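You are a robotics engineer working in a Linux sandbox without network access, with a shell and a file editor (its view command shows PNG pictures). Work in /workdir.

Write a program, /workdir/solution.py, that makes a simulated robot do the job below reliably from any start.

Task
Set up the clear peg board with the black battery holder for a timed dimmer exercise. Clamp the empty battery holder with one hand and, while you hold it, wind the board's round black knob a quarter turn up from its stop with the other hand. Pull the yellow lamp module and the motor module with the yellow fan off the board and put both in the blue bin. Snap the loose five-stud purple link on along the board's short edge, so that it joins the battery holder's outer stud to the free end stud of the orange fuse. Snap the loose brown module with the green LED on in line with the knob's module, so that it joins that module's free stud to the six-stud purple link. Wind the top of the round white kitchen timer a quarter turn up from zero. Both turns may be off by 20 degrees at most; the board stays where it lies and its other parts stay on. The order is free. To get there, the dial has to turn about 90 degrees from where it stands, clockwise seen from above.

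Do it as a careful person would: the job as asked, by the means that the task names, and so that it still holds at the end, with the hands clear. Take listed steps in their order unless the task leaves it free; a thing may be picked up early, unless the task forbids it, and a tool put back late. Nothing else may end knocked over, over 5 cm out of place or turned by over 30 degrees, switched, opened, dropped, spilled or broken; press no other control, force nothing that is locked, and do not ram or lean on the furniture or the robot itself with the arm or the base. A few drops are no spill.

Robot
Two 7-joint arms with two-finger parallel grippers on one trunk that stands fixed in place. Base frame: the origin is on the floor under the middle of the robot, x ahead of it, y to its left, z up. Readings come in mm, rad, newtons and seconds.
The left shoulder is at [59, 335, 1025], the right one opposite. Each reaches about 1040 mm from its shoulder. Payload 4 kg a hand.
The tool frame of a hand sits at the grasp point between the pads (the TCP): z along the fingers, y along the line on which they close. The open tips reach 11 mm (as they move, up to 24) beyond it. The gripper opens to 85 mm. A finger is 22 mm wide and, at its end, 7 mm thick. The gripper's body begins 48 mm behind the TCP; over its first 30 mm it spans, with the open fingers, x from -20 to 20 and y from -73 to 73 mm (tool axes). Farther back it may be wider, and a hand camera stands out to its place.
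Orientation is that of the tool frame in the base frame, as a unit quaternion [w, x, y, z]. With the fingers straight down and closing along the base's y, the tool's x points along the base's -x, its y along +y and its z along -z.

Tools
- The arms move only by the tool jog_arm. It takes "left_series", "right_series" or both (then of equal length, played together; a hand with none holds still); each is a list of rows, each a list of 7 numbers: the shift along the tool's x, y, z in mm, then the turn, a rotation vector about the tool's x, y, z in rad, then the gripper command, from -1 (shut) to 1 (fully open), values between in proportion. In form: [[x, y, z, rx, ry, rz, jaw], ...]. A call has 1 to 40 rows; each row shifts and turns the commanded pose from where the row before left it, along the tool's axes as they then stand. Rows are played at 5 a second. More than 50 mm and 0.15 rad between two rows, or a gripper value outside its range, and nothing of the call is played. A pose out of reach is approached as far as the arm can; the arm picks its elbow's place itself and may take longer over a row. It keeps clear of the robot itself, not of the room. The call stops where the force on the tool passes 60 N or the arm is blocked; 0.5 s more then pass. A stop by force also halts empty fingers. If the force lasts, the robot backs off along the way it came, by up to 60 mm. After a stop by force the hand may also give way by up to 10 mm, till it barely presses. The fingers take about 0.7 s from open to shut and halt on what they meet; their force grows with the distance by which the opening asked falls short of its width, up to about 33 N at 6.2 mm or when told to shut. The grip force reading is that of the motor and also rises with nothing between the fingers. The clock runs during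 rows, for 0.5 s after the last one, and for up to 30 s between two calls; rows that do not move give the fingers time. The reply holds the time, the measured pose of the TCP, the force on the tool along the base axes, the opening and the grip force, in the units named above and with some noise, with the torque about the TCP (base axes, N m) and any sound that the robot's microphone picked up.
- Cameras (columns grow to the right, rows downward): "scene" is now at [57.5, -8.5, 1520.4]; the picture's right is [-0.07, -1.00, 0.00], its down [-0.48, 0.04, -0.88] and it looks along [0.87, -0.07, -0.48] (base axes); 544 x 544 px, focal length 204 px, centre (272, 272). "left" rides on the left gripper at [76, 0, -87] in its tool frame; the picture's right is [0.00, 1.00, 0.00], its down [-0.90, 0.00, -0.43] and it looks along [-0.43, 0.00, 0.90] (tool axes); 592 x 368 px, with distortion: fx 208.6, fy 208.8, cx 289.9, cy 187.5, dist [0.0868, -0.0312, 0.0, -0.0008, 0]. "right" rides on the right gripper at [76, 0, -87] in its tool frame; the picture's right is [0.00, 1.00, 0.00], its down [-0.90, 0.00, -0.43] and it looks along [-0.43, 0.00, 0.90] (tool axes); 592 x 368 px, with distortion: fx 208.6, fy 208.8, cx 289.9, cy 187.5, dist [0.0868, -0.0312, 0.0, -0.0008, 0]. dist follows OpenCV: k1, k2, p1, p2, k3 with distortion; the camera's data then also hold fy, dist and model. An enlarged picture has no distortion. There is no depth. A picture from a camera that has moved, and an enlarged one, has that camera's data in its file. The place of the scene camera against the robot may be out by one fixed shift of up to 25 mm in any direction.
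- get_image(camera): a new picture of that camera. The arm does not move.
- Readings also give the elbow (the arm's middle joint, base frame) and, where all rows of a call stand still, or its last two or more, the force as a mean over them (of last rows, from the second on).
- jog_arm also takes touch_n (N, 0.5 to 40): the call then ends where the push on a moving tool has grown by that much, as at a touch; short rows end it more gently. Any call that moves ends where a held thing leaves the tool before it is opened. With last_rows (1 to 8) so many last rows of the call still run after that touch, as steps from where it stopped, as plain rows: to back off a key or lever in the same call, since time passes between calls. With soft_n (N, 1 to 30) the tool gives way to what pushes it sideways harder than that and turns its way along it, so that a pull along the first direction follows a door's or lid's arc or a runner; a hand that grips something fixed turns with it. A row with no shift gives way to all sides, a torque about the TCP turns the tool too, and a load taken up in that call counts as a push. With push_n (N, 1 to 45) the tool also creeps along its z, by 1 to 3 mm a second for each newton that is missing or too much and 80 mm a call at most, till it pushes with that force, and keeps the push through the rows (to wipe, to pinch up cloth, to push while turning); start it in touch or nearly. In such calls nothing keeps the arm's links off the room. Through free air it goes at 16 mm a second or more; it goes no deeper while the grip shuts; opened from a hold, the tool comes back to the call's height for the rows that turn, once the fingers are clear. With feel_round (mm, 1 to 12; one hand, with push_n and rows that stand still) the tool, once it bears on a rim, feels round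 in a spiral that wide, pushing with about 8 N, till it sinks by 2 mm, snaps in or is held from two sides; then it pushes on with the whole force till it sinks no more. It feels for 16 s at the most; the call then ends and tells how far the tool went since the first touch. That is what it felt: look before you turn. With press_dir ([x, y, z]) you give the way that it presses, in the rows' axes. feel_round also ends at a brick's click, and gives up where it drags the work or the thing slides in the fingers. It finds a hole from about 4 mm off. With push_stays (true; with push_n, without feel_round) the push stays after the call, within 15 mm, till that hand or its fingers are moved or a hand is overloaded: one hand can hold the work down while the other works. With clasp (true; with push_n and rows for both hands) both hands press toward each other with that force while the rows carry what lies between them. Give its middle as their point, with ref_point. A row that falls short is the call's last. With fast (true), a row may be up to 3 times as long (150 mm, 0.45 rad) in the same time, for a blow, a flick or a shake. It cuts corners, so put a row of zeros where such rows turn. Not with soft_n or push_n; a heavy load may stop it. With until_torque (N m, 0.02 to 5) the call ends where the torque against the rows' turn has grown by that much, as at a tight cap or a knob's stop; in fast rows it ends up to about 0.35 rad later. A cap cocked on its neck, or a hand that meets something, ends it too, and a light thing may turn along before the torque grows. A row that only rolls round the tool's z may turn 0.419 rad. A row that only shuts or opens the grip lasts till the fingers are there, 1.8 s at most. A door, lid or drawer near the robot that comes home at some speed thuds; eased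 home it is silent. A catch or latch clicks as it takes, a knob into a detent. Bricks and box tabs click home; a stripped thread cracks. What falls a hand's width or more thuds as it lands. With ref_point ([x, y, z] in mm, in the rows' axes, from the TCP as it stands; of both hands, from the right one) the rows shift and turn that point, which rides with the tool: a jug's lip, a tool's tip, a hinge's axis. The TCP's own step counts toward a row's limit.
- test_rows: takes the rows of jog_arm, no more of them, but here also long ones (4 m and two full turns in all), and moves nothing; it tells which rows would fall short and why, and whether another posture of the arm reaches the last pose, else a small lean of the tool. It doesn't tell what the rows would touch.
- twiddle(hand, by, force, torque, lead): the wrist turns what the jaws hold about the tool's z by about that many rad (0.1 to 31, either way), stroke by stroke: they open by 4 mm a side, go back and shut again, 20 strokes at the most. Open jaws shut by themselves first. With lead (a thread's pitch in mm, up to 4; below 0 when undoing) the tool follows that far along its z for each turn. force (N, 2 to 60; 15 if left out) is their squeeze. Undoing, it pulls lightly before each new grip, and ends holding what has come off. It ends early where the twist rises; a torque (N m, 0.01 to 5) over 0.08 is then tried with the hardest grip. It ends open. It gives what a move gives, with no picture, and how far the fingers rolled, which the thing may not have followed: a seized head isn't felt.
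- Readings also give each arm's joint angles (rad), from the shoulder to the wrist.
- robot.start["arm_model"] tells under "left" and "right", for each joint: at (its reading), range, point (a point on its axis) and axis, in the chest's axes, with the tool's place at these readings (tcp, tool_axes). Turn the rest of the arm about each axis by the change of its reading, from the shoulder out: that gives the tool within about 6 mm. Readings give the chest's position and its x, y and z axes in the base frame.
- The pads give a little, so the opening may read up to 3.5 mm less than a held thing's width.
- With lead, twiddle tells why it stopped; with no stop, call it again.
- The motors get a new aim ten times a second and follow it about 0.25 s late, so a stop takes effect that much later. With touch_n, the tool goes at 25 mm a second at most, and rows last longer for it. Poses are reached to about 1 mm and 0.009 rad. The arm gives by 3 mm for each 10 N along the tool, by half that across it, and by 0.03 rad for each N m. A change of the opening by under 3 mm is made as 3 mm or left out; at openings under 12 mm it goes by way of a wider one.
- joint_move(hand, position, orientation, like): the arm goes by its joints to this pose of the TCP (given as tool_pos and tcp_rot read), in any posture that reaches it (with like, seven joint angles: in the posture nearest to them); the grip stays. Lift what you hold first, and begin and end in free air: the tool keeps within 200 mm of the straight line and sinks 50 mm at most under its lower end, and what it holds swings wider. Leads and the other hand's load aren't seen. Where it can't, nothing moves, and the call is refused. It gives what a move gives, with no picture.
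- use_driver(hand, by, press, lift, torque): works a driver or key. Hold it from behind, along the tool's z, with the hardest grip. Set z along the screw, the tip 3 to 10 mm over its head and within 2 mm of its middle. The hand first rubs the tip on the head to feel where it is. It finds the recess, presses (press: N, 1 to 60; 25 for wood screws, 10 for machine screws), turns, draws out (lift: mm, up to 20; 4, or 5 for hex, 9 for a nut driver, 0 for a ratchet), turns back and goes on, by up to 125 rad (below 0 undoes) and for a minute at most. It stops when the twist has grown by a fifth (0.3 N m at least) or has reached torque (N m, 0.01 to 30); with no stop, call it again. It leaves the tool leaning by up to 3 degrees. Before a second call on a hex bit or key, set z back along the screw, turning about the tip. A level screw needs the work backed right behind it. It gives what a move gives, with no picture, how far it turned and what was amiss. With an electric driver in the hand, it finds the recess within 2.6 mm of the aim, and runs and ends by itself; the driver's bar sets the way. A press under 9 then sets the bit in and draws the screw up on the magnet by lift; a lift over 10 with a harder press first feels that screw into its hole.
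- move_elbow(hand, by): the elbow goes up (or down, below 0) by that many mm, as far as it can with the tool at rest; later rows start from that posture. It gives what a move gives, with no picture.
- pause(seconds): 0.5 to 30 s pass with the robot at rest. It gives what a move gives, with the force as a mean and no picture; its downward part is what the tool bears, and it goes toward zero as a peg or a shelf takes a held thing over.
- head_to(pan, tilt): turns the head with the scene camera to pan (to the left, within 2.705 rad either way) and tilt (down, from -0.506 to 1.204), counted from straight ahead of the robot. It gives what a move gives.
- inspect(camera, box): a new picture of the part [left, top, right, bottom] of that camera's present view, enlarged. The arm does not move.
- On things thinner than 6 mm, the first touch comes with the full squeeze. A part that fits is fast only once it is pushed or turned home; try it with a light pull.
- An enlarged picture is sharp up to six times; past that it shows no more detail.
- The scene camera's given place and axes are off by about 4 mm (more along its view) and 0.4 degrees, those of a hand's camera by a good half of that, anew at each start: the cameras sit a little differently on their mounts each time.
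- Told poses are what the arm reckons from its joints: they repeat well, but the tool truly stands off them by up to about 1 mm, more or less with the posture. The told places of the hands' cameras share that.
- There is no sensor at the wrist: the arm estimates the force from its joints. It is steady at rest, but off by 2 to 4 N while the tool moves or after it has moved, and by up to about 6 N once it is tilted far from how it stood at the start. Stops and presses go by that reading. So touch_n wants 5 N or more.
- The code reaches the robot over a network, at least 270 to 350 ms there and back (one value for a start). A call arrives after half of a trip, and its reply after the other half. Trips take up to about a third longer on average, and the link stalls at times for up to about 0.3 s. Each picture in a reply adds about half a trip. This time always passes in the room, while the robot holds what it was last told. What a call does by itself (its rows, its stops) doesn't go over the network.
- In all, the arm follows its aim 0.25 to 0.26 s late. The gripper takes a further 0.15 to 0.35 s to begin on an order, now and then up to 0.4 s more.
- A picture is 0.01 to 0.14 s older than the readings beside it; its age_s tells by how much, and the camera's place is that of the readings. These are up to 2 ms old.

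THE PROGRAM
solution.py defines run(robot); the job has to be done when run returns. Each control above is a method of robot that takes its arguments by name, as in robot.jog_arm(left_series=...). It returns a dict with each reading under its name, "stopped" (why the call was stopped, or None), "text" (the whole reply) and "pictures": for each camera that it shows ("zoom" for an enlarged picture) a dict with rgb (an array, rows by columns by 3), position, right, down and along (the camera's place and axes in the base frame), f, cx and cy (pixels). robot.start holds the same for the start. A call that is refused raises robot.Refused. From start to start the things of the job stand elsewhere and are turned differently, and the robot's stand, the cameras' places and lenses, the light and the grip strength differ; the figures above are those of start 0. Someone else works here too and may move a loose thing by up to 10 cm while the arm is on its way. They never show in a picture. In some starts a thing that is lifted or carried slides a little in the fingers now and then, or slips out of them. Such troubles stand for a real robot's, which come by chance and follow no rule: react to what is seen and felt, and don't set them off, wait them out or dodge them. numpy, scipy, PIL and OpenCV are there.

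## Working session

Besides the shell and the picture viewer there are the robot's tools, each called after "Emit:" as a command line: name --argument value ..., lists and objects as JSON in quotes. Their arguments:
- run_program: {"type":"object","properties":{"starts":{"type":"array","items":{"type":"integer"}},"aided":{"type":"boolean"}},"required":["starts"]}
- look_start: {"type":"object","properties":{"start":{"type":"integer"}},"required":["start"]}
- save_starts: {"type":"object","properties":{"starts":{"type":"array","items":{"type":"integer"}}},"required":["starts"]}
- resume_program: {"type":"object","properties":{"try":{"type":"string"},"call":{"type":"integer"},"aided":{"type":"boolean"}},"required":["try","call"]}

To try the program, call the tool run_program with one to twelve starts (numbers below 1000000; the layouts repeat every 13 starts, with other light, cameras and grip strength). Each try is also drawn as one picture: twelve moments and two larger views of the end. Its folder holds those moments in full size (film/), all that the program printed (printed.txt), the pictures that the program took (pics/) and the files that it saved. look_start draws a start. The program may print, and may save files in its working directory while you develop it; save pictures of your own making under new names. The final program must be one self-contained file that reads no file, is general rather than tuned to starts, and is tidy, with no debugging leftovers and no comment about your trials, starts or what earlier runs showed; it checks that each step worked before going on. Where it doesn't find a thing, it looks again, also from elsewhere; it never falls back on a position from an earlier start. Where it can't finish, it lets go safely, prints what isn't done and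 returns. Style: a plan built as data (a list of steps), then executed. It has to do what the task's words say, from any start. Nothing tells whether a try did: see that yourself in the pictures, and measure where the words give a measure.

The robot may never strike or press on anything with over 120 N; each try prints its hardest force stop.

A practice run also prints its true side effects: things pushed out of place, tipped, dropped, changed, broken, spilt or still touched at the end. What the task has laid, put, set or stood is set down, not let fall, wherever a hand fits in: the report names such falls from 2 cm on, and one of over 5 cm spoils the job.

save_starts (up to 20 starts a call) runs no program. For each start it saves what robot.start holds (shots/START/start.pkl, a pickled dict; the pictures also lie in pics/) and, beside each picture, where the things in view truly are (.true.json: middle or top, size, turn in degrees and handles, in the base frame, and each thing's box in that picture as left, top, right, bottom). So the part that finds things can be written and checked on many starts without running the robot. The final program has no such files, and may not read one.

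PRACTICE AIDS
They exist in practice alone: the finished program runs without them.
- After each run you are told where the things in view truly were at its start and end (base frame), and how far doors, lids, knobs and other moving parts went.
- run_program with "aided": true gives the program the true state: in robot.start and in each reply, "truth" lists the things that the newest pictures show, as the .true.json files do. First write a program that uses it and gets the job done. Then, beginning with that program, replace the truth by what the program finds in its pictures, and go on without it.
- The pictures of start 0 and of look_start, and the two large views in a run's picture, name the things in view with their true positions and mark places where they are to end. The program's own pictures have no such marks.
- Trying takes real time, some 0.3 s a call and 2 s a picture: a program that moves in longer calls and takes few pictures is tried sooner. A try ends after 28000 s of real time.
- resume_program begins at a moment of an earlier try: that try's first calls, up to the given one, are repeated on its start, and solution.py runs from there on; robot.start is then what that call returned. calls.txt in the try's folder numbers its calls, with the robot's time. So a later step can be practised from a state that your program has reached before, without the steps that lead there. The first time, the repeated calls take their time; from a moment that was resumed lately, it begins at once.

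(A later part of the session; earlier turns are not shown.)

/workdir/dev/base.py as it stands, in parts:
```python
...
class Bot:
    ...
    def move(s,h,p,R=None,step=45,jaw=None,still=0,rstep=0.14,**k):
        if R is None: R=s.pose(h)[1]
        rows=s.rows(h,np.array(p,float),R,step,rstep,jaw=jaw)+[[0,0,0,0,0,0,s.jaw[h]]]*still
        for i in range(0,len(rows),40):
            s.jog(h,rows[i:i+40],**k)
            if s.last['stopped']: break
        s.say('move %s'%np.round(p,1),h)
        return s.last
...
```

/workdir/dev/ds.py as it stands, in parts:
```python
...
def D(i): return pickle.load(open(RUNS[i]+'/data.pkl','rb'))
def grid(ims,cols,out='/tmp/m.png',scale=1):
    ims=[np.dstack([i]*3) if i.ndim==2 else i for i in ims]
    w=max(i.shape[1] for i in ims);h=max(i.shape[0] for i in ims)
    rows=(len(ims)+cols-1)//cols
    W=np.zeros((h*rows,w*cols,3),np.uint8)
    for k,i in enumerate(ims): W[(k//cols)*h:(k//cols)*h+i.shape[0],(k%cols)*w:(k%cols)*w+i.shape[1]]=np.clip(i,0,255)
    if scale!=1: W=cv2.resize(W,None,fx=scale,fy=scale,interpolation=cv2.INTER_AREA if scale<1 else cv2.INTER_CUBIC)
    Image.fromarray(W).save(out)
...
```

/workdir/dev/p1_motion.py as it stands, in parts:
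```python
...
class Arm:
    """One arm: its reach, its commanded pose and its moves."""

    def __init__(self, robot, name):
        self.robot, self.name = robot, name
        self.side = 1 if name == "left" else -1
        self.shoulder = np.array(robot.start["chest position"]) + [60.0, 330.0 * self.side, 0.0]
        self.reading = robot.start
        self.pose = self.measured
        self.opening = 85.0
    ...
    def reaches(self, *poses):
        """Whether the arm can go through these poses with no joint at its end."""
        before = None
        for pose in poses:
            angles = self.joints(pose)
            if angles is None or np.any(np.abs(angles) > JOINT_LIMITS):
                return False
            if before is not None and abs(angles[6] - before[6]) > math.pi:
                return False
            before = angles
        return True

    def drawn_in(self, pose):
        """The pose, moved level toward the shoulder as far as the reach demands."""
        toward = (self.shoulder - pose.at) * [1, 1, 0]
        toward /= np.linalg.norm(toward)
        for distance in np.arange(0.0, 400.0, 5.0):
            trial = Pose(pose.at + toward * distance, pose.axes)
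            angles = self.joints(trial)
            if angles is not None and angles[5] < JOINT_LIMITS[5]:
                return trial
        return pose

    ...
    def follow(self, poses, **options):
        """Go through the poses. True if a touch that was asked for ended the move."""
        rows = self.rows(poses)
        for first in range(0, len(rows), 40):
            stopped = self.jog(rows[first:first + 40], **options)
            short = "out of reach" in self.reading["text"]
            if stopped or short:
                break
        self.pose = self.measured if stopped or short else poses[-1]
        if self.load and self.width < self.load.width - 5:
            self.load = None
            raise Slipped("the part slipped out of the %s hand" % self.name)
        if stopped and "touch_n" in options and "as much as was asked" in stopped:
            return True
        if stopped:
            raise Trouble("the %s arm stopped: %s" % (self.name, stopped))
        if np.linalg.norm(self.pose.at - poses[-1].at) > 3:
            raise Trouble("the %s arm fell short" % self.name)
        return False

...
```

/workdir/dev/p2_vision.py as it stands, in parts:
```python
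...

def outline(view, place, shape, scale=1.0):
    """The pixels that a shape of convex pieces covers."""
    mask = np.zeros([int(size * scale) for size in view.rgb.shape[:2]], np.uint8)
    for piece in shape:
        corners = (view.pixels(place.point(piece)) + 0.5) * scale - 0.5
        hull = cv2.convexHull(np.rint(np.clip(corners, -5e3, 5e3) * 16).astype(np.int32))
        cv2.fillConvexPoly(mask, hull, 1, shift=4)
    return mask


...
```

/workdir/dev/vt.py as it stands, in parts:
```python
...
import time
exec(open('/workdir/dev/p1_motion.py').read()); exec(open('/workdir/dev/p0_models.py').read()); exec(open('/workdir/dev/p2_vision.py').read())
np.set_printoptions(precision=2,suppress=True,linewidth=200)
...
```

```bash
cd /workdir/dev; python3 - <<'E'
from ds import *
s=pickle.load(open('/workdir/shots/0/start.pkl','rb'))
m=s['arm_model']['left']; print([ (j['range']) for j in m['joints']] if 'joints' in m else m)
print(s.keys()); print({k:v for k,v in s['pictures']['left'].items() if k!='rgb'})
grid([D(i)['shots'][0]['pic']['rgb'][60:400] for i in (11,5,10,0)],2,scale=1.5)
for i in (11,5):
    print({k:(v['centre'],v.get('size')) for k,v in D(i)['T'].items() if 'desk' in k or 'mug' in k or 'bin' in k})
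E
grep -h -i -o '"name": "[^"]*lamp[^"]*"[^}]*' /workdir/shots/11/pics/*scene*.true.json /workdir/shots/11/*.true.json 2>/dev/null | head; grep -l test_rows /workdir/runs/*/calls.txt | head
```

```text
{'at': [-0.24086, 0.11275, 0.66619, 1.21318, -0.0733, 1.83958, -2.25723], 'range': [[-3.05433, 3.05433], [-2.19911, 2.19911], [-3.05433, 3.05433], [0.03491, 2.53073], [-3.05433, 3.05433], [-2.04204, 2.04204], [-3.05433, 3.05433]], 'point': [[60.0, 330.0, -128.4], [58.7, 335.2, 0.0], [80.2, 347.1, 209.0], [108.2, 348.8, 417.6], [240.5, 500.3, 472.4], [305.3, 579.3, 500.5], [305.6, 578.9, 333.0]], 'axis': [[0.0, 0.0, -1.0], [-0.2385, 0.9711, 0.0], [0.1093, 0.0268, 0.9937], [-0.7838, 0.6171, 0.0695], [0.6109, 0.7461, 0.2649], [-0.7735, 0.6338, -0.0011], [0.0005, -0.0012, -1.0]], 'slides': [False, False, False, False, False, False, False], 'tcp': [305.6, 578.8, 191.0], 'tool_axes': [[-1.0, 0.0, -0.0005], [0.0, 1.0, -0.0012], [0.0005, -0.0012, -1.0]]}
dict_keys(['stopped', 'text', 'time', 'left_tool_pos', 'left_tcp_rot', 'left_contact_force', 'left_wrist_torque', 'left_width', 'left_gripper_force', 'left_joint angles', 'left_elbow', 'right_tool_pos', 'right_tcp_rot', 'right_contact_force', 'right_wrist_torque', 'right_width', 'right_gripper_force', 'right_joint angles', 'right_elbow', 'chest position', 'chest axes', 'head pan, tilt', 'pictures', 'arm_model'])
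{'position': array([ 230.8,  578.2, 1302.4]), 'right': array([ 0.0016,  1.    , -0.0021]), 'down': array([ 9.029e-01, -6.000e-04,  4.299e-01]), 'along': array([ 0.4299, -0.0025, -0.9029]), 'f': 208.6, 'cx': 289.9, 'cy': 187.5, 'fy': 208.8, 'dist': array([ 0.0868, -0.0312,  0.    , -0.0008,  0.    ]), 'model': 'radial', 'age_s': 0.035}
{'spares bin': ([766.0, 292.0, 962.0], [150.0, 235.0, 125.0]), 'desk lamp plug': ([986.0, 360.0, 1060.0], [36.0, 40.0, 43.0])}
{'spares bin': ([817.0, 171.0, 962.0], [150.0, 235.0, 125.0])}
"name": "lamp module", "centre": [541.0, 84.0, 928.0], "size": [22.0, 78.0, 33.0], "yaw": -90.0, "tilt": 0, "foot_top_z": [912.0, 945.0], "box": [266, 320, 275, 341]
"name": "lamp switch module", "centre": [485.0, 84.0, 910.0], "size": [22.0, 78.0, 10.0], "yaw": -90.0, "tilt": 0, "foot_top_z": [905.0, 915.0], "box": [263, 340, 273, 359]
```

View /tmp/m.png

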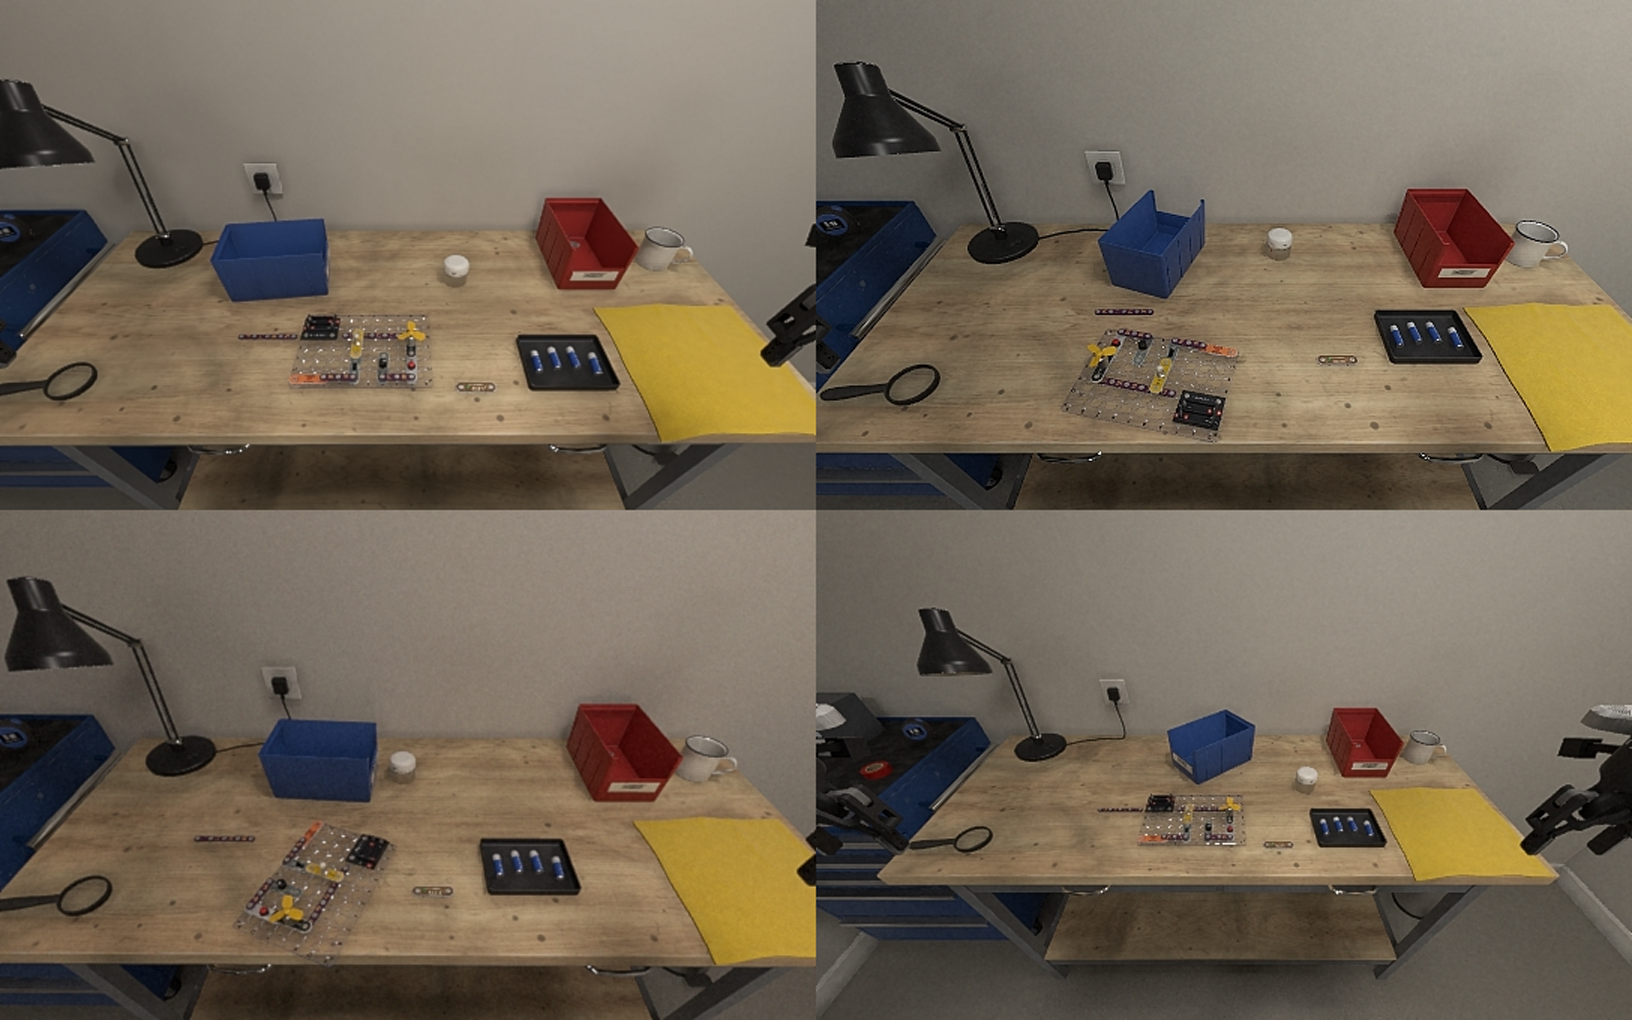

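```bash
cd /workdir; awk '/^def run/,0' runs/015_start6/solution.py; tail -25 runs/015_start6/printed.txt; grep -l "push_n" runs/*/solution.py | tr '\n' ' '
```

```text
def run(robot):
    b=Bot(robot); h='right'
    c=np.array([851,-308,0.])
    az=2; al=27
    def pose(a,z):
        R=tool(a,al)
        return c+[0,0,z]-R@np.array([-5,0,19.]),R
    first=True
    for F,back in [(0,0),(5,0),(10,0),(10,10),(15,10),(15,20)]:
        p,R=pose(az+15,985)
        if first: b.jm(h,p+[0,0,30],R); first=False
        b.move(h,p,R,jaw=J(80),still=3)
        b.get(h); b.tr('dial','timer')
        c=np.array([t['centre'] for t in b.truth if t['name']=='dial'][0])*[1,1,0]
        b.move(h,pose(az+15,943)[0],R,step=5,touch_n=5)
        b.grip(h,0)
        if first is False and F==0: b.zoom('scene',c+[0,0,940],'ts0',6,True)
        dn=R.T@np.array([0,0,-1.]); pd=Ry(rad(-back))@dn
        k=dict(push_n=F,press_dir=[float(x) for x in pd]) if F else {}
        b.raw(h,[[0]*6]*6,**k); b.get(h); b.tr('dial','timer')
        b.raw(h,[[0,0,0,*(dn*rad(30)/10)]]*10+[[0]*6]*2,ref_point=[-5,0,19.],**k); b.get(h); b.tr('dial','timer')
        b.cmd[h]=b.meas(h)
        b.grip(h,80)
        b.shift(h,[0,0,50],n=4); b.cmd[h]=b.meas(h)
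    b.zoom(h,c+[0,0,940],'t2',1.5,True); b.tr('dial','timer')
86.2 move [ 850.  -310.2  962.2] r p=[850.8, -310.0, 962.9] F=[1.1, 0.4, -1.6] T=[-0.05, -0.13, 0.07] w=80.3 g=0.1  
88.7 raw [0 0 0 0 0 0] r p=[850.7, -309.9, 963.4] F=[1.4, -0.6, 0.9] T=[0.08, -0.1, 0.12] w=61.9 g=34.1  
90.8 raw [0 0 0 0 0 0] r p=[850.3, -310.0, 963.3] F=[2.8, 0.0, 13.4] T=[0.21, 0.17, 0.09] w=61.9 g=34.8  
      T dial [854.0, -309.0, 948.0] yaw None tilt None 91.3
      T kitchen timer [854.0, -309.0, 917.0] yaw 52.0 tilt 0 
94.6 raw [ 0.    0.    0.   -0.24  0.    0.47] r p=[850.2, -308.2, 963.4] F=[1.5, 0.3, 16.1] T=[0.27, -0.06, -0.11] w=61.9 g=35.1  
      T dial [854.0, -309.0, 948.0] yaw None tilt None 121.1
      T kitchen timer [854.0, -309.0, 917.0] yaw 51.0 tilt 0 
97.7 raw [0 0 0 0 0 0] r p=[849.7, -308.4, 963.4] F=[1.8, 0.2, -0.3] T=[0.3, 0.18, -0.11] w=80.6 g=0.0  
99.5 raw [ 23.62   0.09 -44.07   0.     0.     0.  ] r p=[848.3, -308.9, 996.7] F=[0.7, -0.3, 0.0] T=[0.21, 0.12, -0.15] w=80.6 g=0.1  
101.8 move [ 850.  -310.2 1004.2] r p=[850.5, -310.5, 1004.7] F=[-0.1, 1.4, -0.6] T=[-0.06, -0.09, -0.3] w=80.6 g=0.1  
      T dial [853.0, -309.0, 948.0] yaw None tilt None 119.8
      T kitchen timer [853.0, -309.0, 917.0] yaw 51.0 tilt 0 
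105.1 move [ 849.  -310.2  962.2] r p=[849.9, -310.3, 961.5] F=[2.4, 0.5, 0.4] T=[0.03, 0.3, 0.05] w=80.6 g=0.1  
107.5 raw [0 0 0 0 0 0] r p=[849.5, -310.2, 962.2] F=[1.2, 0.5, 0.2] T=[0.05, 0.11, -0.03] w=61.6 g=34.6  
109.5 raw [0 0 0 0 0 0] r p=[848.1, -310.7, 962.4] F=[5.4, 1.8, 12.9] T=[0.18, 0.01, -0.18] w=61.6 g=34.5  
      T dial [852.0, -310.0, 948.0] yaw None tilt None 118.4
      T kitchen timer [852.0, -310.0, 917.0] yaw 50.0 tilt 0 
113.4 raw [ 0.    0.    0.   -0.24  0.    0.47] r p=[847.2, -309.8, 962.1] F=[3.6, 0.4, 15.3] T=[-0.01, -0.13, -0.17] w=61.6 g=34.3  
      T dial [851.0, -311.0, 948.0] yaw None tilt None 146.0
      T kitchen timer [851.0, -311.0, 917.0] yaw 48.0 tilt 0 
116.0 raw [0 0 0 0 0 0] r p=[847.8, -310.1, 962.0] F=[0.4, 0.5, -0.6] T=[-0.07, -0.16, -0.21] w=79.9 g=0.0  
117.7 raw [ 23.82   0.09 -43.96   0.     0.     0.  ] r p=[844.7, -310.6, 993.8] F=[1.3, 1.2, -0.5] T=[-0.22, 0.07, -0.16] w=79.9 g=0.0  
      T dial [851.0, -311.0, 948.0] yaw None tilt None 145.4
      T kitchen timer [851.0, -311.0, 917.0] yaw 48.0 tilt 0 
runs/005_start11/solution.py runs/006_start11/solution.py runs/007_start11/solution.py runs/008_start11/solution.py runs/009_start11/solution.py runs/010_start11/solution.py runs/011_start11/solution.py runs/012_start11/solution.py runs/013_start9/solution.py runs/014_start6/solution.py runs/015_start6/solution.py runs/016_start11/solution.py runs/017_start11/solution.py runs/018_start11/solution.py runs/019_start11/solution.py 
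```

```bash
cd /workdir/dev; cp p1_motion.py old_motion.py; cat > a_head.py <<'E'
"""Sets up the peg board for a timed dimmer exercise.

The job is the list PLAN at the end of this file. The head camera finds the things, a hand
camera measures each again just before it is touched, and every step checks its own result.
Lengths are in mm and angles in degrees unless a comment says otherwise.
"""
import itertools
import math
from collections import namedtuple
from contextlib import contextmanager

import cv2
import numpy as np
from scipy.optimize import differential_evolution, least_squares
from scipy.spatial.distance import cdist
from scipy.spatial.transform import Rotation


class Trouble(Exception):
    """A step cannot go on as it was begun."""


# ---------------------------------------------------------------- geometry

UP = np.array([0.0, 0.0, 1.0])
DOWNWARD = np.diag([1.0, -1.0, -1.0])


def wrap(angle):
    return (angle + 180.0) % 360.0 - 180.0


def turn(axis, angle):
    return Rotation.from_euler(axis, angle, degrees=True).as_matrix()


def bearing(vector):
    return math.degrees(math.atan2(vector[1], vector[0]))


def attitude(heading, pitch=0.0):
    """Tool axes: camera side toward `heading`, fingers leaning that way by `pitch`."""
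    return turn("z", heading) @ DOWNWARD @ turn("y", pitch)


def lean_and_heading(axes):
    """Split tool axes into a lean (a rotation vector) and the heading under it."""
    normal = np.cross(-UP, axes[:, 2])
    size = np.linalg.norm(normal)
    lean = normal * math.atan2(size, -axes[2, 2]) / max(size, 1e-9)
    return lean, bearing((Rotation.from_rotvec(-lean).as_matrix() @ axes)[:, 0])


class Pose(namedtuple("Pose", "at axes")):
    """A frame: its origin, and its axes as columns."""

    def point(self, local):
        return self.at + np.asarray(local, float) @ self.axes.T

    def local(self, point):
        return (np.asarray(point, float) - self.at) @ self.axes

    def times(self, other):
        return Pose(self.point(other.at), self.axes @ other.axes)

    def inverse(self):
        return Pose(self.local(np.zeros(3)), self.axes.T)

    def raised(self, height):
        return Pose(self.at + UP * height, self.axes)

    def backed(self, distance):
        return Pose(self.at - self.axes[:, 2] * distance, self.axes)


class Place(namedtuple("Place", "x y z yaw")):
    """Where a thing stands: the middle of its underside and its turn."""

    @property
    def pose(self):
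        return Pose(np.array(self[:3], float), turn("z", self.yaw))

    def point(self, local):
        return self.pose.point(local)

    def local(self, point):
        return self.pose.local(point)

    def child(self, x, y, z, yaw=0.0):
        return Place(*self.point([x, y, z]), wrap(self.yaw + yaw))

    def distance(self, other):
        return math.hypot(self.x - other.x, self.y - other.y)


def between(start, end, step, swing=None):
    """Poses after `start` up to `end`, turning about the vertical by `swing`."""
    lean0, heading0 = lean_and_heading(start.axes)
    lean1, heading1 = lean_and_heading(end.axes)
    if swing is None:
        swing = wrap(heading1 - heading0)
    angle = math.radians(abs(swing)) + np.linalg.norm(lean1 - lean0)
    count = max(1, math.ceil(max(np.linalg.norm(end.at - start.at) / step, angle / 0.13)))
    return [Pose(start.at + t * (end.at - start.at),
                 Rotation.from_rotvec(lean0 + t * (lean1 - lean0)).as_matrix() @ attitude(heading0 + t * swing))
            for t in np.arange(1, count + 1) / count]


def block(x0, x1, y0, y1, z0, z1, step=math.inf):
    """Points along the edges of a box; its corners alone if no step is given."""
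    lines = [np.linspace(low, high, max(2, math.ceil((high - low) / step) + 1))
             for low, high in ((x0, x1), (y0, y1), (z0, z1))]
    points = np.array(list(itertools.product(*lines)))
    return points[((points == [x0, y0, z0]) | (points == [x1, y1, z1])).sum(axis=1) >= 2]


def rings(circles, count):
    """Points on circles about the z axis, each given as radius and height."""
    angles = np.arange(count) * 2 * math.pi / count
    return np.array([(radius * math.cos(a), radius * math.sin(a), z) for radius, z in circles for a in angles])


def gap(points, obstacles):
    """The least distance from the points to any of the boxes, each given with its place."""
    least = math.inf
    for place, box in obstacles:
        local = place.local(points)
        outside = np.maximum(np.maximum(box.min(axis=0) - local, local - box.max(axis=0)), 0.0)
        least = min(least, np.linalg.norm(outside, axis=-1).min())
    return least


# ---------------------------------------------------------------- the things of the job

# A pattern is a thing seen from above: patches of (colour, weight, x0, x1, y0, y1) at one height.
# It must score `least`; with `partly` one of its colours may be hidden.
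Pattern = namedtuple("Pattern", "height turns partly least patches")
Thing = namedtuple("Thing", "name pattern shape")
Part = namedtuple("Part", "name pattern shape width length studs seat")


def flanks(colour, weight, x0, x1, y0, y1):
    """A patch and its opposite across the thing's middle."""
    return [(colour, weight, x0, x1, y0, y1), (colour, weight, -x1, -x0, -y1, -y0)]


def stud_row(*along):
    return np.array([(0.0, y, PLATE) for y in along])


WORK_AREA = Place(680.0, 0.0, 900.0, 0.0)     # where the search begins; the height is measured
WORK_HALF = (390.0, 660.0)
PLATE, STUD_TOP, STUD_RADIUS = 7.0, 10.0, 4.3   # of every snap part, from its underside
UPPER_LEVEL = 12.2                              # underside of a part that is snapped onto others

BOARD = Thing("peg board", Pattern(14.0, 360, True, 0.3, [
    ("purple", 0.7, 0, 84, 22, 34), ("purple", 0.2, -48, -28, 22, 34), ("purple", 0.6, -72, -12, -90, -78),
    ("purple", 0.6, 40, 100, -90, -78), ("orange", 0.7, -134, -80, -93, -75), ("black", 0.4, -134, -62, 20, 78)]),
    [block(-140, 140, -98, 98, 0, 7), block(-137, -59, 17, 81, 0, 26), block(-137, 110, -95, -17, 0, 24),
     block(-49, 105, 21, 35, 0, 15), block(33, 51, -65, -47, 0, 31)])
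BOARD_STUDS = np.array([(x, 28, 12.0) for x in (-126, -70, -42, 14, 42, 70)] + [(-126, -84, 12.0), (42, -28, 12.0)]
                       + [(x, -84, 19.4) for x in (-70, -42, -14, 42, 70, 98)])
BOARD_LINKS = [block(-54, 110, 17, 39, -99, 99), block(-82, -2, -95, -73, -99, 99), block(30, 110, -95, -73, -99, 99)]
PROBE_STUD = (42.0, 28.0, 15.0)
HOLDER, HOLDER_WIDTH = (-98.0, 60.0, 17.0), 59.0
KNOB, KNOB_TOP = (42.0, -56.0, 22.7), 31.0

MODULE = block(-11, 11, -39, 39, 0, PLATE, 26)
LAMP = Part("lamp module", None, [MODULE, block(-7, 7, -7, 7, 0, 33)], 22.6, 78.0, stud_row(-28, 28), (-14, 0))
FAN = Part("fan module", None, [MODULE, rings([(30, 40)], 12)], 22.6, 78.0, stud_row(-28, 28), (98, 0))
LINK = Part("five-stud link", Pattern(PLATE, 180, True, 0.3, [
    ("purple", 1.0, -5, 5, -62, 62), *flanks("purple", -0.4, -5, 5, 66, 84), *flanks("purple", -0.4, 12, 20, -62, 62)]),
    [block(-6.5, 6.5, -63, 63, 0, PLATE, 21)], 13.3, 126.0, stud_row(-56, -28, 0, 28, 56), (-126, -28))
LED = Part("LED module", Pattern(PLATE, 180, False, 0.3, [
    ("brown", 1.4, -9, 9, -36, 36), *flanks("brown", -0.5, 14, 22, -36, 36), ("green", 40, -9, 9, -24, 24)]),
    [MODULE], 22.6, 78.0, stud_row(-28, 28), (42, 0))

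BIN_SHAPE = [block(-74, -68, -117, 115, 0, 125), block(68, 74, -117, 115, 0, 125),
             block(-74, 74, 103, 115, 0, 125), block(-74, 74, -117, 115, 0, 65)]
BIN_FLOOR, BIN_RIM = 4.0, 125.0
BLUE_BIN, RED_BIN = (Thing(colour + " bin", Pattern(60.0, 1, False, 0.4, [
    (colour, 1.0, -80, 80, -60, 60), ("wood", 0.6, -150, 0, 150, 200), ("wood", 0.6, -150, 0, -200, -150)]),
    BIN_SHAPE) for colour in ("blue", "red"))

DIAL_RADIUS, DIAL_GRIP = 31.0, 43.5
DIAL_SHAPE = [rings([(DIAL_RADIUS, 35.5), (DIAL_RADIUS, 52), (29.5, 57), (26, 60), (22, 61)], 48)]
TIMER = Thing("kitchen timer", Pattern(58.0, 1, False, 0.4, [
    ("white", 1.0, -20, 20, -20, 20), *flanks("white", -0.4, -20, 20, 38, 50), ("white", -0.4, 36, 48, -20, 20),
    *flanks("wood", 0.5, -40, 40, 38, 50)]), [block(-29, 29, -29, 29, 0, 61)])


def room_in_bin(local):
    """The least distance to the bin's walls for sets of points in its frame; below 0 in a wall."""
    x, y, z = np.moveaxis(local, -1, 0)
    inside = np.minimum(np.minimum(67 - abs(x), 103 - y), np.maximum(y + 108, z - 65))
    return np.maximum(np.maximum(z - BIN_RIM, -118 - y), inside).min(axis=-1)
E
cat > b_arm.py <<'E'


# ---------------------------------------------------------------- arms

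UPPER_ARM, FOREARM, HAND = 420.7, 314.3, 309.5
STRETCH = 728.0                                   # farthest use of shoulder to wrist
ELBOW_LIMIT, WRIST_LIMIT, ROLL_LIMIT = 2.45, 1.99, 2.9   # rad, with a reserve
ELBOW_OUT = 0.2                                   # rad, the elbow's usual lean
GUARD, TOUCH = 8.0, 5.0                           # N: an obstacle, a touch that is meant

Load = namedtuple("Load", "part hold taken")      # hold: the part's pose in the tool frame


def fingertip(opening):
    """How far the fingers reach beyond the grasp point."""
    return float(np.interp(opening, [0, 35, 62, 85], [24.0, 23.3, 19.0, 11.0]))


def hand_points(opening):
    """Points on the outside of a hand, in its tool frame."""
    inner, tip = opening / 2, fingertip(opening)
    knuckle = np.linspace([17, inner + 33, -22], [17, 67 + 0.1 * opening, -74], 6)
    finger = np.vstack([block(-11, 11, inner, inner + 9, tip - 8, tip, 12),
                        block(-11, 11, inner, inner + 13, -18, tip - 14, 14), knuckle, knuckle * [-1, 1, 1]])
    return np.vstack([finger, finger * [1, -1, 1], block(-20, 20, -42, 42, -105, -48, 21),
                      block(-55, -40, -16, 16, -121, -85, 16), block(66, 98, -13, 13, -117, -86, 32),
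                      block(38, 76, -45, 45, -165, -143, 45), rings([(38, z) for z in range(-105, -250, -14)], 12)])


class Arm:
    """One arm: its reach, its commanded pose and its moves."""

    def __init__(self, robot, name):
        self.robot, self.name = robot, name
        self.side = 1 if name == "left" else -1
        self.shoulder = np.array(robot.start["chest position"]) + [60.0, 330.0 * self.side, 0.0]
        self.home = Pose(self.shoulder + [240.0, 140.0 * self.side, 155.0], attitude(0.0))
        self.reading = robot.start
        self.pose = self.measured
        self.opening = 85.0
        self.level = WORK_AREA.z                  # the bench's height as this arm reckons it
        self.load = None
        self.sounds = []

    @property
    def measured(self):
        w, x, y, z = self.reading[self.name + "_tcp_rot"]
        return Pose(np.array(self.reading[self.name + "_tool_pos"], float), Rotation.from_quat([x, y, z, w]).as_matrix())

    @property
    def width(self):
        return self.reading[self.name + "_width"]

    def body(self):
        """Points on the hand and on what it holds, in the tool frame."""
        if not self.load:
            return hand_points(self.opening)
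        return np.vstack([hand_points(self.load.part.width), self.load.hold.point(np.vstack(self.load.part.shape))])

    def outward(self, point):
        return bearing(np.asarray(point)[:3] - self.shoulder)

    def leaned(self, axes, point, angle):
        """The axes leaned so that the fingers point away from the shoulder."""
        heading = self.outward(point)
        return turn("z", heading) @ turn("y", -angle) @ turn("z", -heading) @ axes

    def elbow_and_wrist(self, pose):
        wrist = pose.backed(HAND).at
        span = np.linalg.norm(wrist - self.shoulder)
        if not 250.0 < span <= STRETCH:
            return None
        along = (wrist - self.shoulder) / span
        foot = (UPPER_ARM ** 2 - FOREARM ** 2 + span ** 2) / (2 * span)
        up = UP - along * along[2]
        up /= np.linalg.norm(up)
        out = math.cos(ELBOW_OUT) * up + math.sin(ELBOW_OUT) * self.side * np.cross(up, along)
        return self.shoulder + foot * along + math.sqrt(UPPER_ARM ** 2 - foot ** 2) * out, wrist

    def bends(self, pose):
        """The angles (rad) of elbow, wrist and roll for a pose; None beyond the stretch."""
        joints = self.elbow_and_wrist(pose)
        if joints is None:
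            return None
        elbow, wrist = joints
        upper, fore = (elbow - self.shoulder) / UPPER_ARM, (wrist - elbow) / FOREARM
        x, y, z = fore @ pose.axes
        return math.acos(min(upper @ fore, 1.0)), math.acos(np.clip(z, -1.0, 1.0)), -math.atan2(y, x)

    def reaches(self, *poses):
        """Whether the arm can go through these poses with no joint at its end."""
        bends = [self.bends(pose) for pose in poses]
        if None in bends:
            return False
        bends = np.unwrap(bends, axis=0)
        return bool(np.all(np.abs(bends) <= [ELBOW_LIMIT, WRIST_LIMIT, ROLL_LIMIT]))

    def spheres(self, pose):
        """The arm from its elbow on as centres and radii."""
        elbow, wrist = self.elbow_and_wrist(pose)
        limb = np.vstack([np.linspace(elbow, wrist, 10), np.linspace(wrist, pose.backed(240).at, 3)])
        hand = pose.point(self.body())
        return np.vstack([limb, hand]), np.repeat([52.0, 0.0], [len(limb), len(hand)])

    def drawn_in(self, pose):
        """The pose, moved level toward the shoulder as far as the reach demands."""
        toward = -turn("z", self.outward(pose.at))[:, 0]
        for distance in np.arange(0.0, 400.0, 4.0):
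            trial = Pose(pose.at + toward * distance, pose.axes)
            bends = self.bends(trial)
            if bends is not None and bends[1] < WRIST_LIMIT:
                return trial
        return pose

    def route(self, goal, height):
        """Poses to the goal by way of `height`, turning the way that the wrist allows."""
        out, over = (self.drawn_in(pose.raised(max(0.0, height - pose.at[2]))) for pose in (self.pose, goal))
        swing = wrap(lean_and_heading(goal.axes)[1] - lean_and_heading(self.pose.axes)[1])
        routes = []
        for way in (swing, swing - math.copysign(360.0, swing)):
            poses = between(self.pose, out, 30.0) + between(out, over, 35.0, way) + between(over, goal, 30.0)
            poses = [self.drawn_in(pose) for pose in poses[:-1]] + [goal]
            rolls = np.unwrap([bends[2] for bends in map(self.bends, [self.pose] + poses) if bends])
            routes.append((abs(rolls[-1]) + 0.001 * abs(way), poses))
        return min(routes, key=lambda route: route[0])[1]

    def note(self, reply):
        self.reading = reply
        for line in reply["text"].splitlines():
            if line.startswith("heard"):
                self.sounds += [sound for sound in ("pop", "snap", "thud") if sound in line]
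        return reply["stopped"]

    def rows(self, poses):
        jaw = float(np.clip(self.opening / 42.5 - 1.0, -1.0, 1.0))
        rows = []
        for last, pose in zip([self.pose] + poses, poses):
            shift = last.local(pose.at)
            spin = Rotation.from_matrix(last.axes.T @ pose.axes).as_rotvec()
            count = max(1, math.ceil(max(np.linalg.norm(shift) / 48.0, np.linalg.norm(spin) / 0.145)))
            for part in range(count):
                back = Rotation.from_rotvec(-spin * part / count)
                rows.append([*map(float, back.apply(shift / count)), *map(float, spin / count), jaw])
        return rows

    def jog(self, rows, **options):
        return self.note(self.robot.jog_arm(**{self.name + "_series": rows}, **options))

    def follow(self, poses, **options):
        """Go through the poses. True if a touch that was asked for ended the move."""
        while poses:
            batch = poses[:30]
            stopped = self.jog(self.rows(batch), **options)
            short = "out of reach" in self.reading["text"]
            self.pose = self.measured if stopped or short else batch[-1]
            if self.load and self.width < self.load.part.width - 5:
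                part, self.load = self.load.part, None
                raise Trouble("the %s slipped out of the fingers" % part.name)
            if stopped and "as much as was asked" in stopped:
                return True
            if stopped and "left the tool" in stopped:
                nearest = np.argmin([np.linalg.norm(pose.at - self.pose.at) for pose in batch])
                poses = poses[min(nearest + 1, len(poses) - 1):]
            elif stopped:
                raise Trouble("the %s arm stopped: %s" % (self.name, stopped))
            elif np.linalg.norm(self.pose.at - batch[-1].at) > 4:
                raise Trouble("the %s arm fell short" % self.name)
            else:
                poses = poses[30:]
        return False

    def line(self, pose, step=20.0, **options):
        return self.follow(between(self.pose, pose, step), **options)

    def grip(self, opening):
        self.opening = opening
        self.follow([self.pose] * 2)

    def push(self, force, rows=None, **options):
        """Push along the fingers, standing still unless rows are given."""
        stopped = self.jog(rows or self.rows([self.pose] * 7), push_n=force, **options)
        self.pose = self.measured
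        if stopped:
            raise Trouble("the %s arm stopped: %s" % (self.name, stopped))

    @contextmanager
    def visit(self, pose, opening, touch=False):
        """Go in to a pose, feeling for obstacles, and always come out again the same way.

        With `touch` the move may end early on something; the block is told whether it did.
        """
        outside = self.pose
        try:
            touched = self.line(pose, 5.0, touch_n=TOUCH if touch else GUARD)
            if touched and not touch:
                raise Trouble("the %s hand met something on its way in" % self.name)
            yield touched
        finally:
            if not self.load and self.opening != opening:
                self.grip(opening)
            self.line(outside, 12.0)
            self.pose = self.measured
E
python3 - <<'E'
s=open('p2_vision.py').read()
s=s.replace("def outline(view","def outline(view")
open('c_vision.py','w').write(s)
E
python3 - <<'E'
# check the simplified bends() against the earlier full IK
import pickle
g={}; exec(open('/workdir/dev/old_motion.py').read(),g)
h={}; exec(open('/workdir/dev/a_head.py').read()+open('/workdir/dev/b_arm.py').read(),h)
import numpy as np
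class R: start=pickle.load(open('/workdir/shots/0/start.pkl','rb'))
for n in ('left','right'):
    a,b=g['Arm'](R,n),h['Arm'](R,n)
    for p in [b.pose]+[h['Pose'](np.array([600,50,950.]),h['attitude'](x,y)) for x,y in ((0,0),(120,-25),(-100,20))]:
        j=a.joints(p); print(n,None if j is None else j[[3,5,6]].round(2),None if b.bends(p) is None else np.round(b.bends(p),2))
print(len(h['hand_points'](30)))
E
```

```text
left [ 1.19  1.84 -2.48] [ 1.19  1.84 -2.48]
left [ 0.97  1.39 -0.59] [ 0.97  1.39 -0.59]
left [ 1.5   0.74 -2.4 ] [ 1.5   0.74 -2.4 ]
left [1.13 1.21 1.43] [1.13 1.21 1.43]
right [ 1.13  1.95 -2.48] [ 1.13  1.95 -2.48]
right [0.62 1.56 0.68] [0.62 1.56 0.68]
right [ 0.47  1.73 -1.28] [ 0.47  1.73 -1.28]
right None None
284
```

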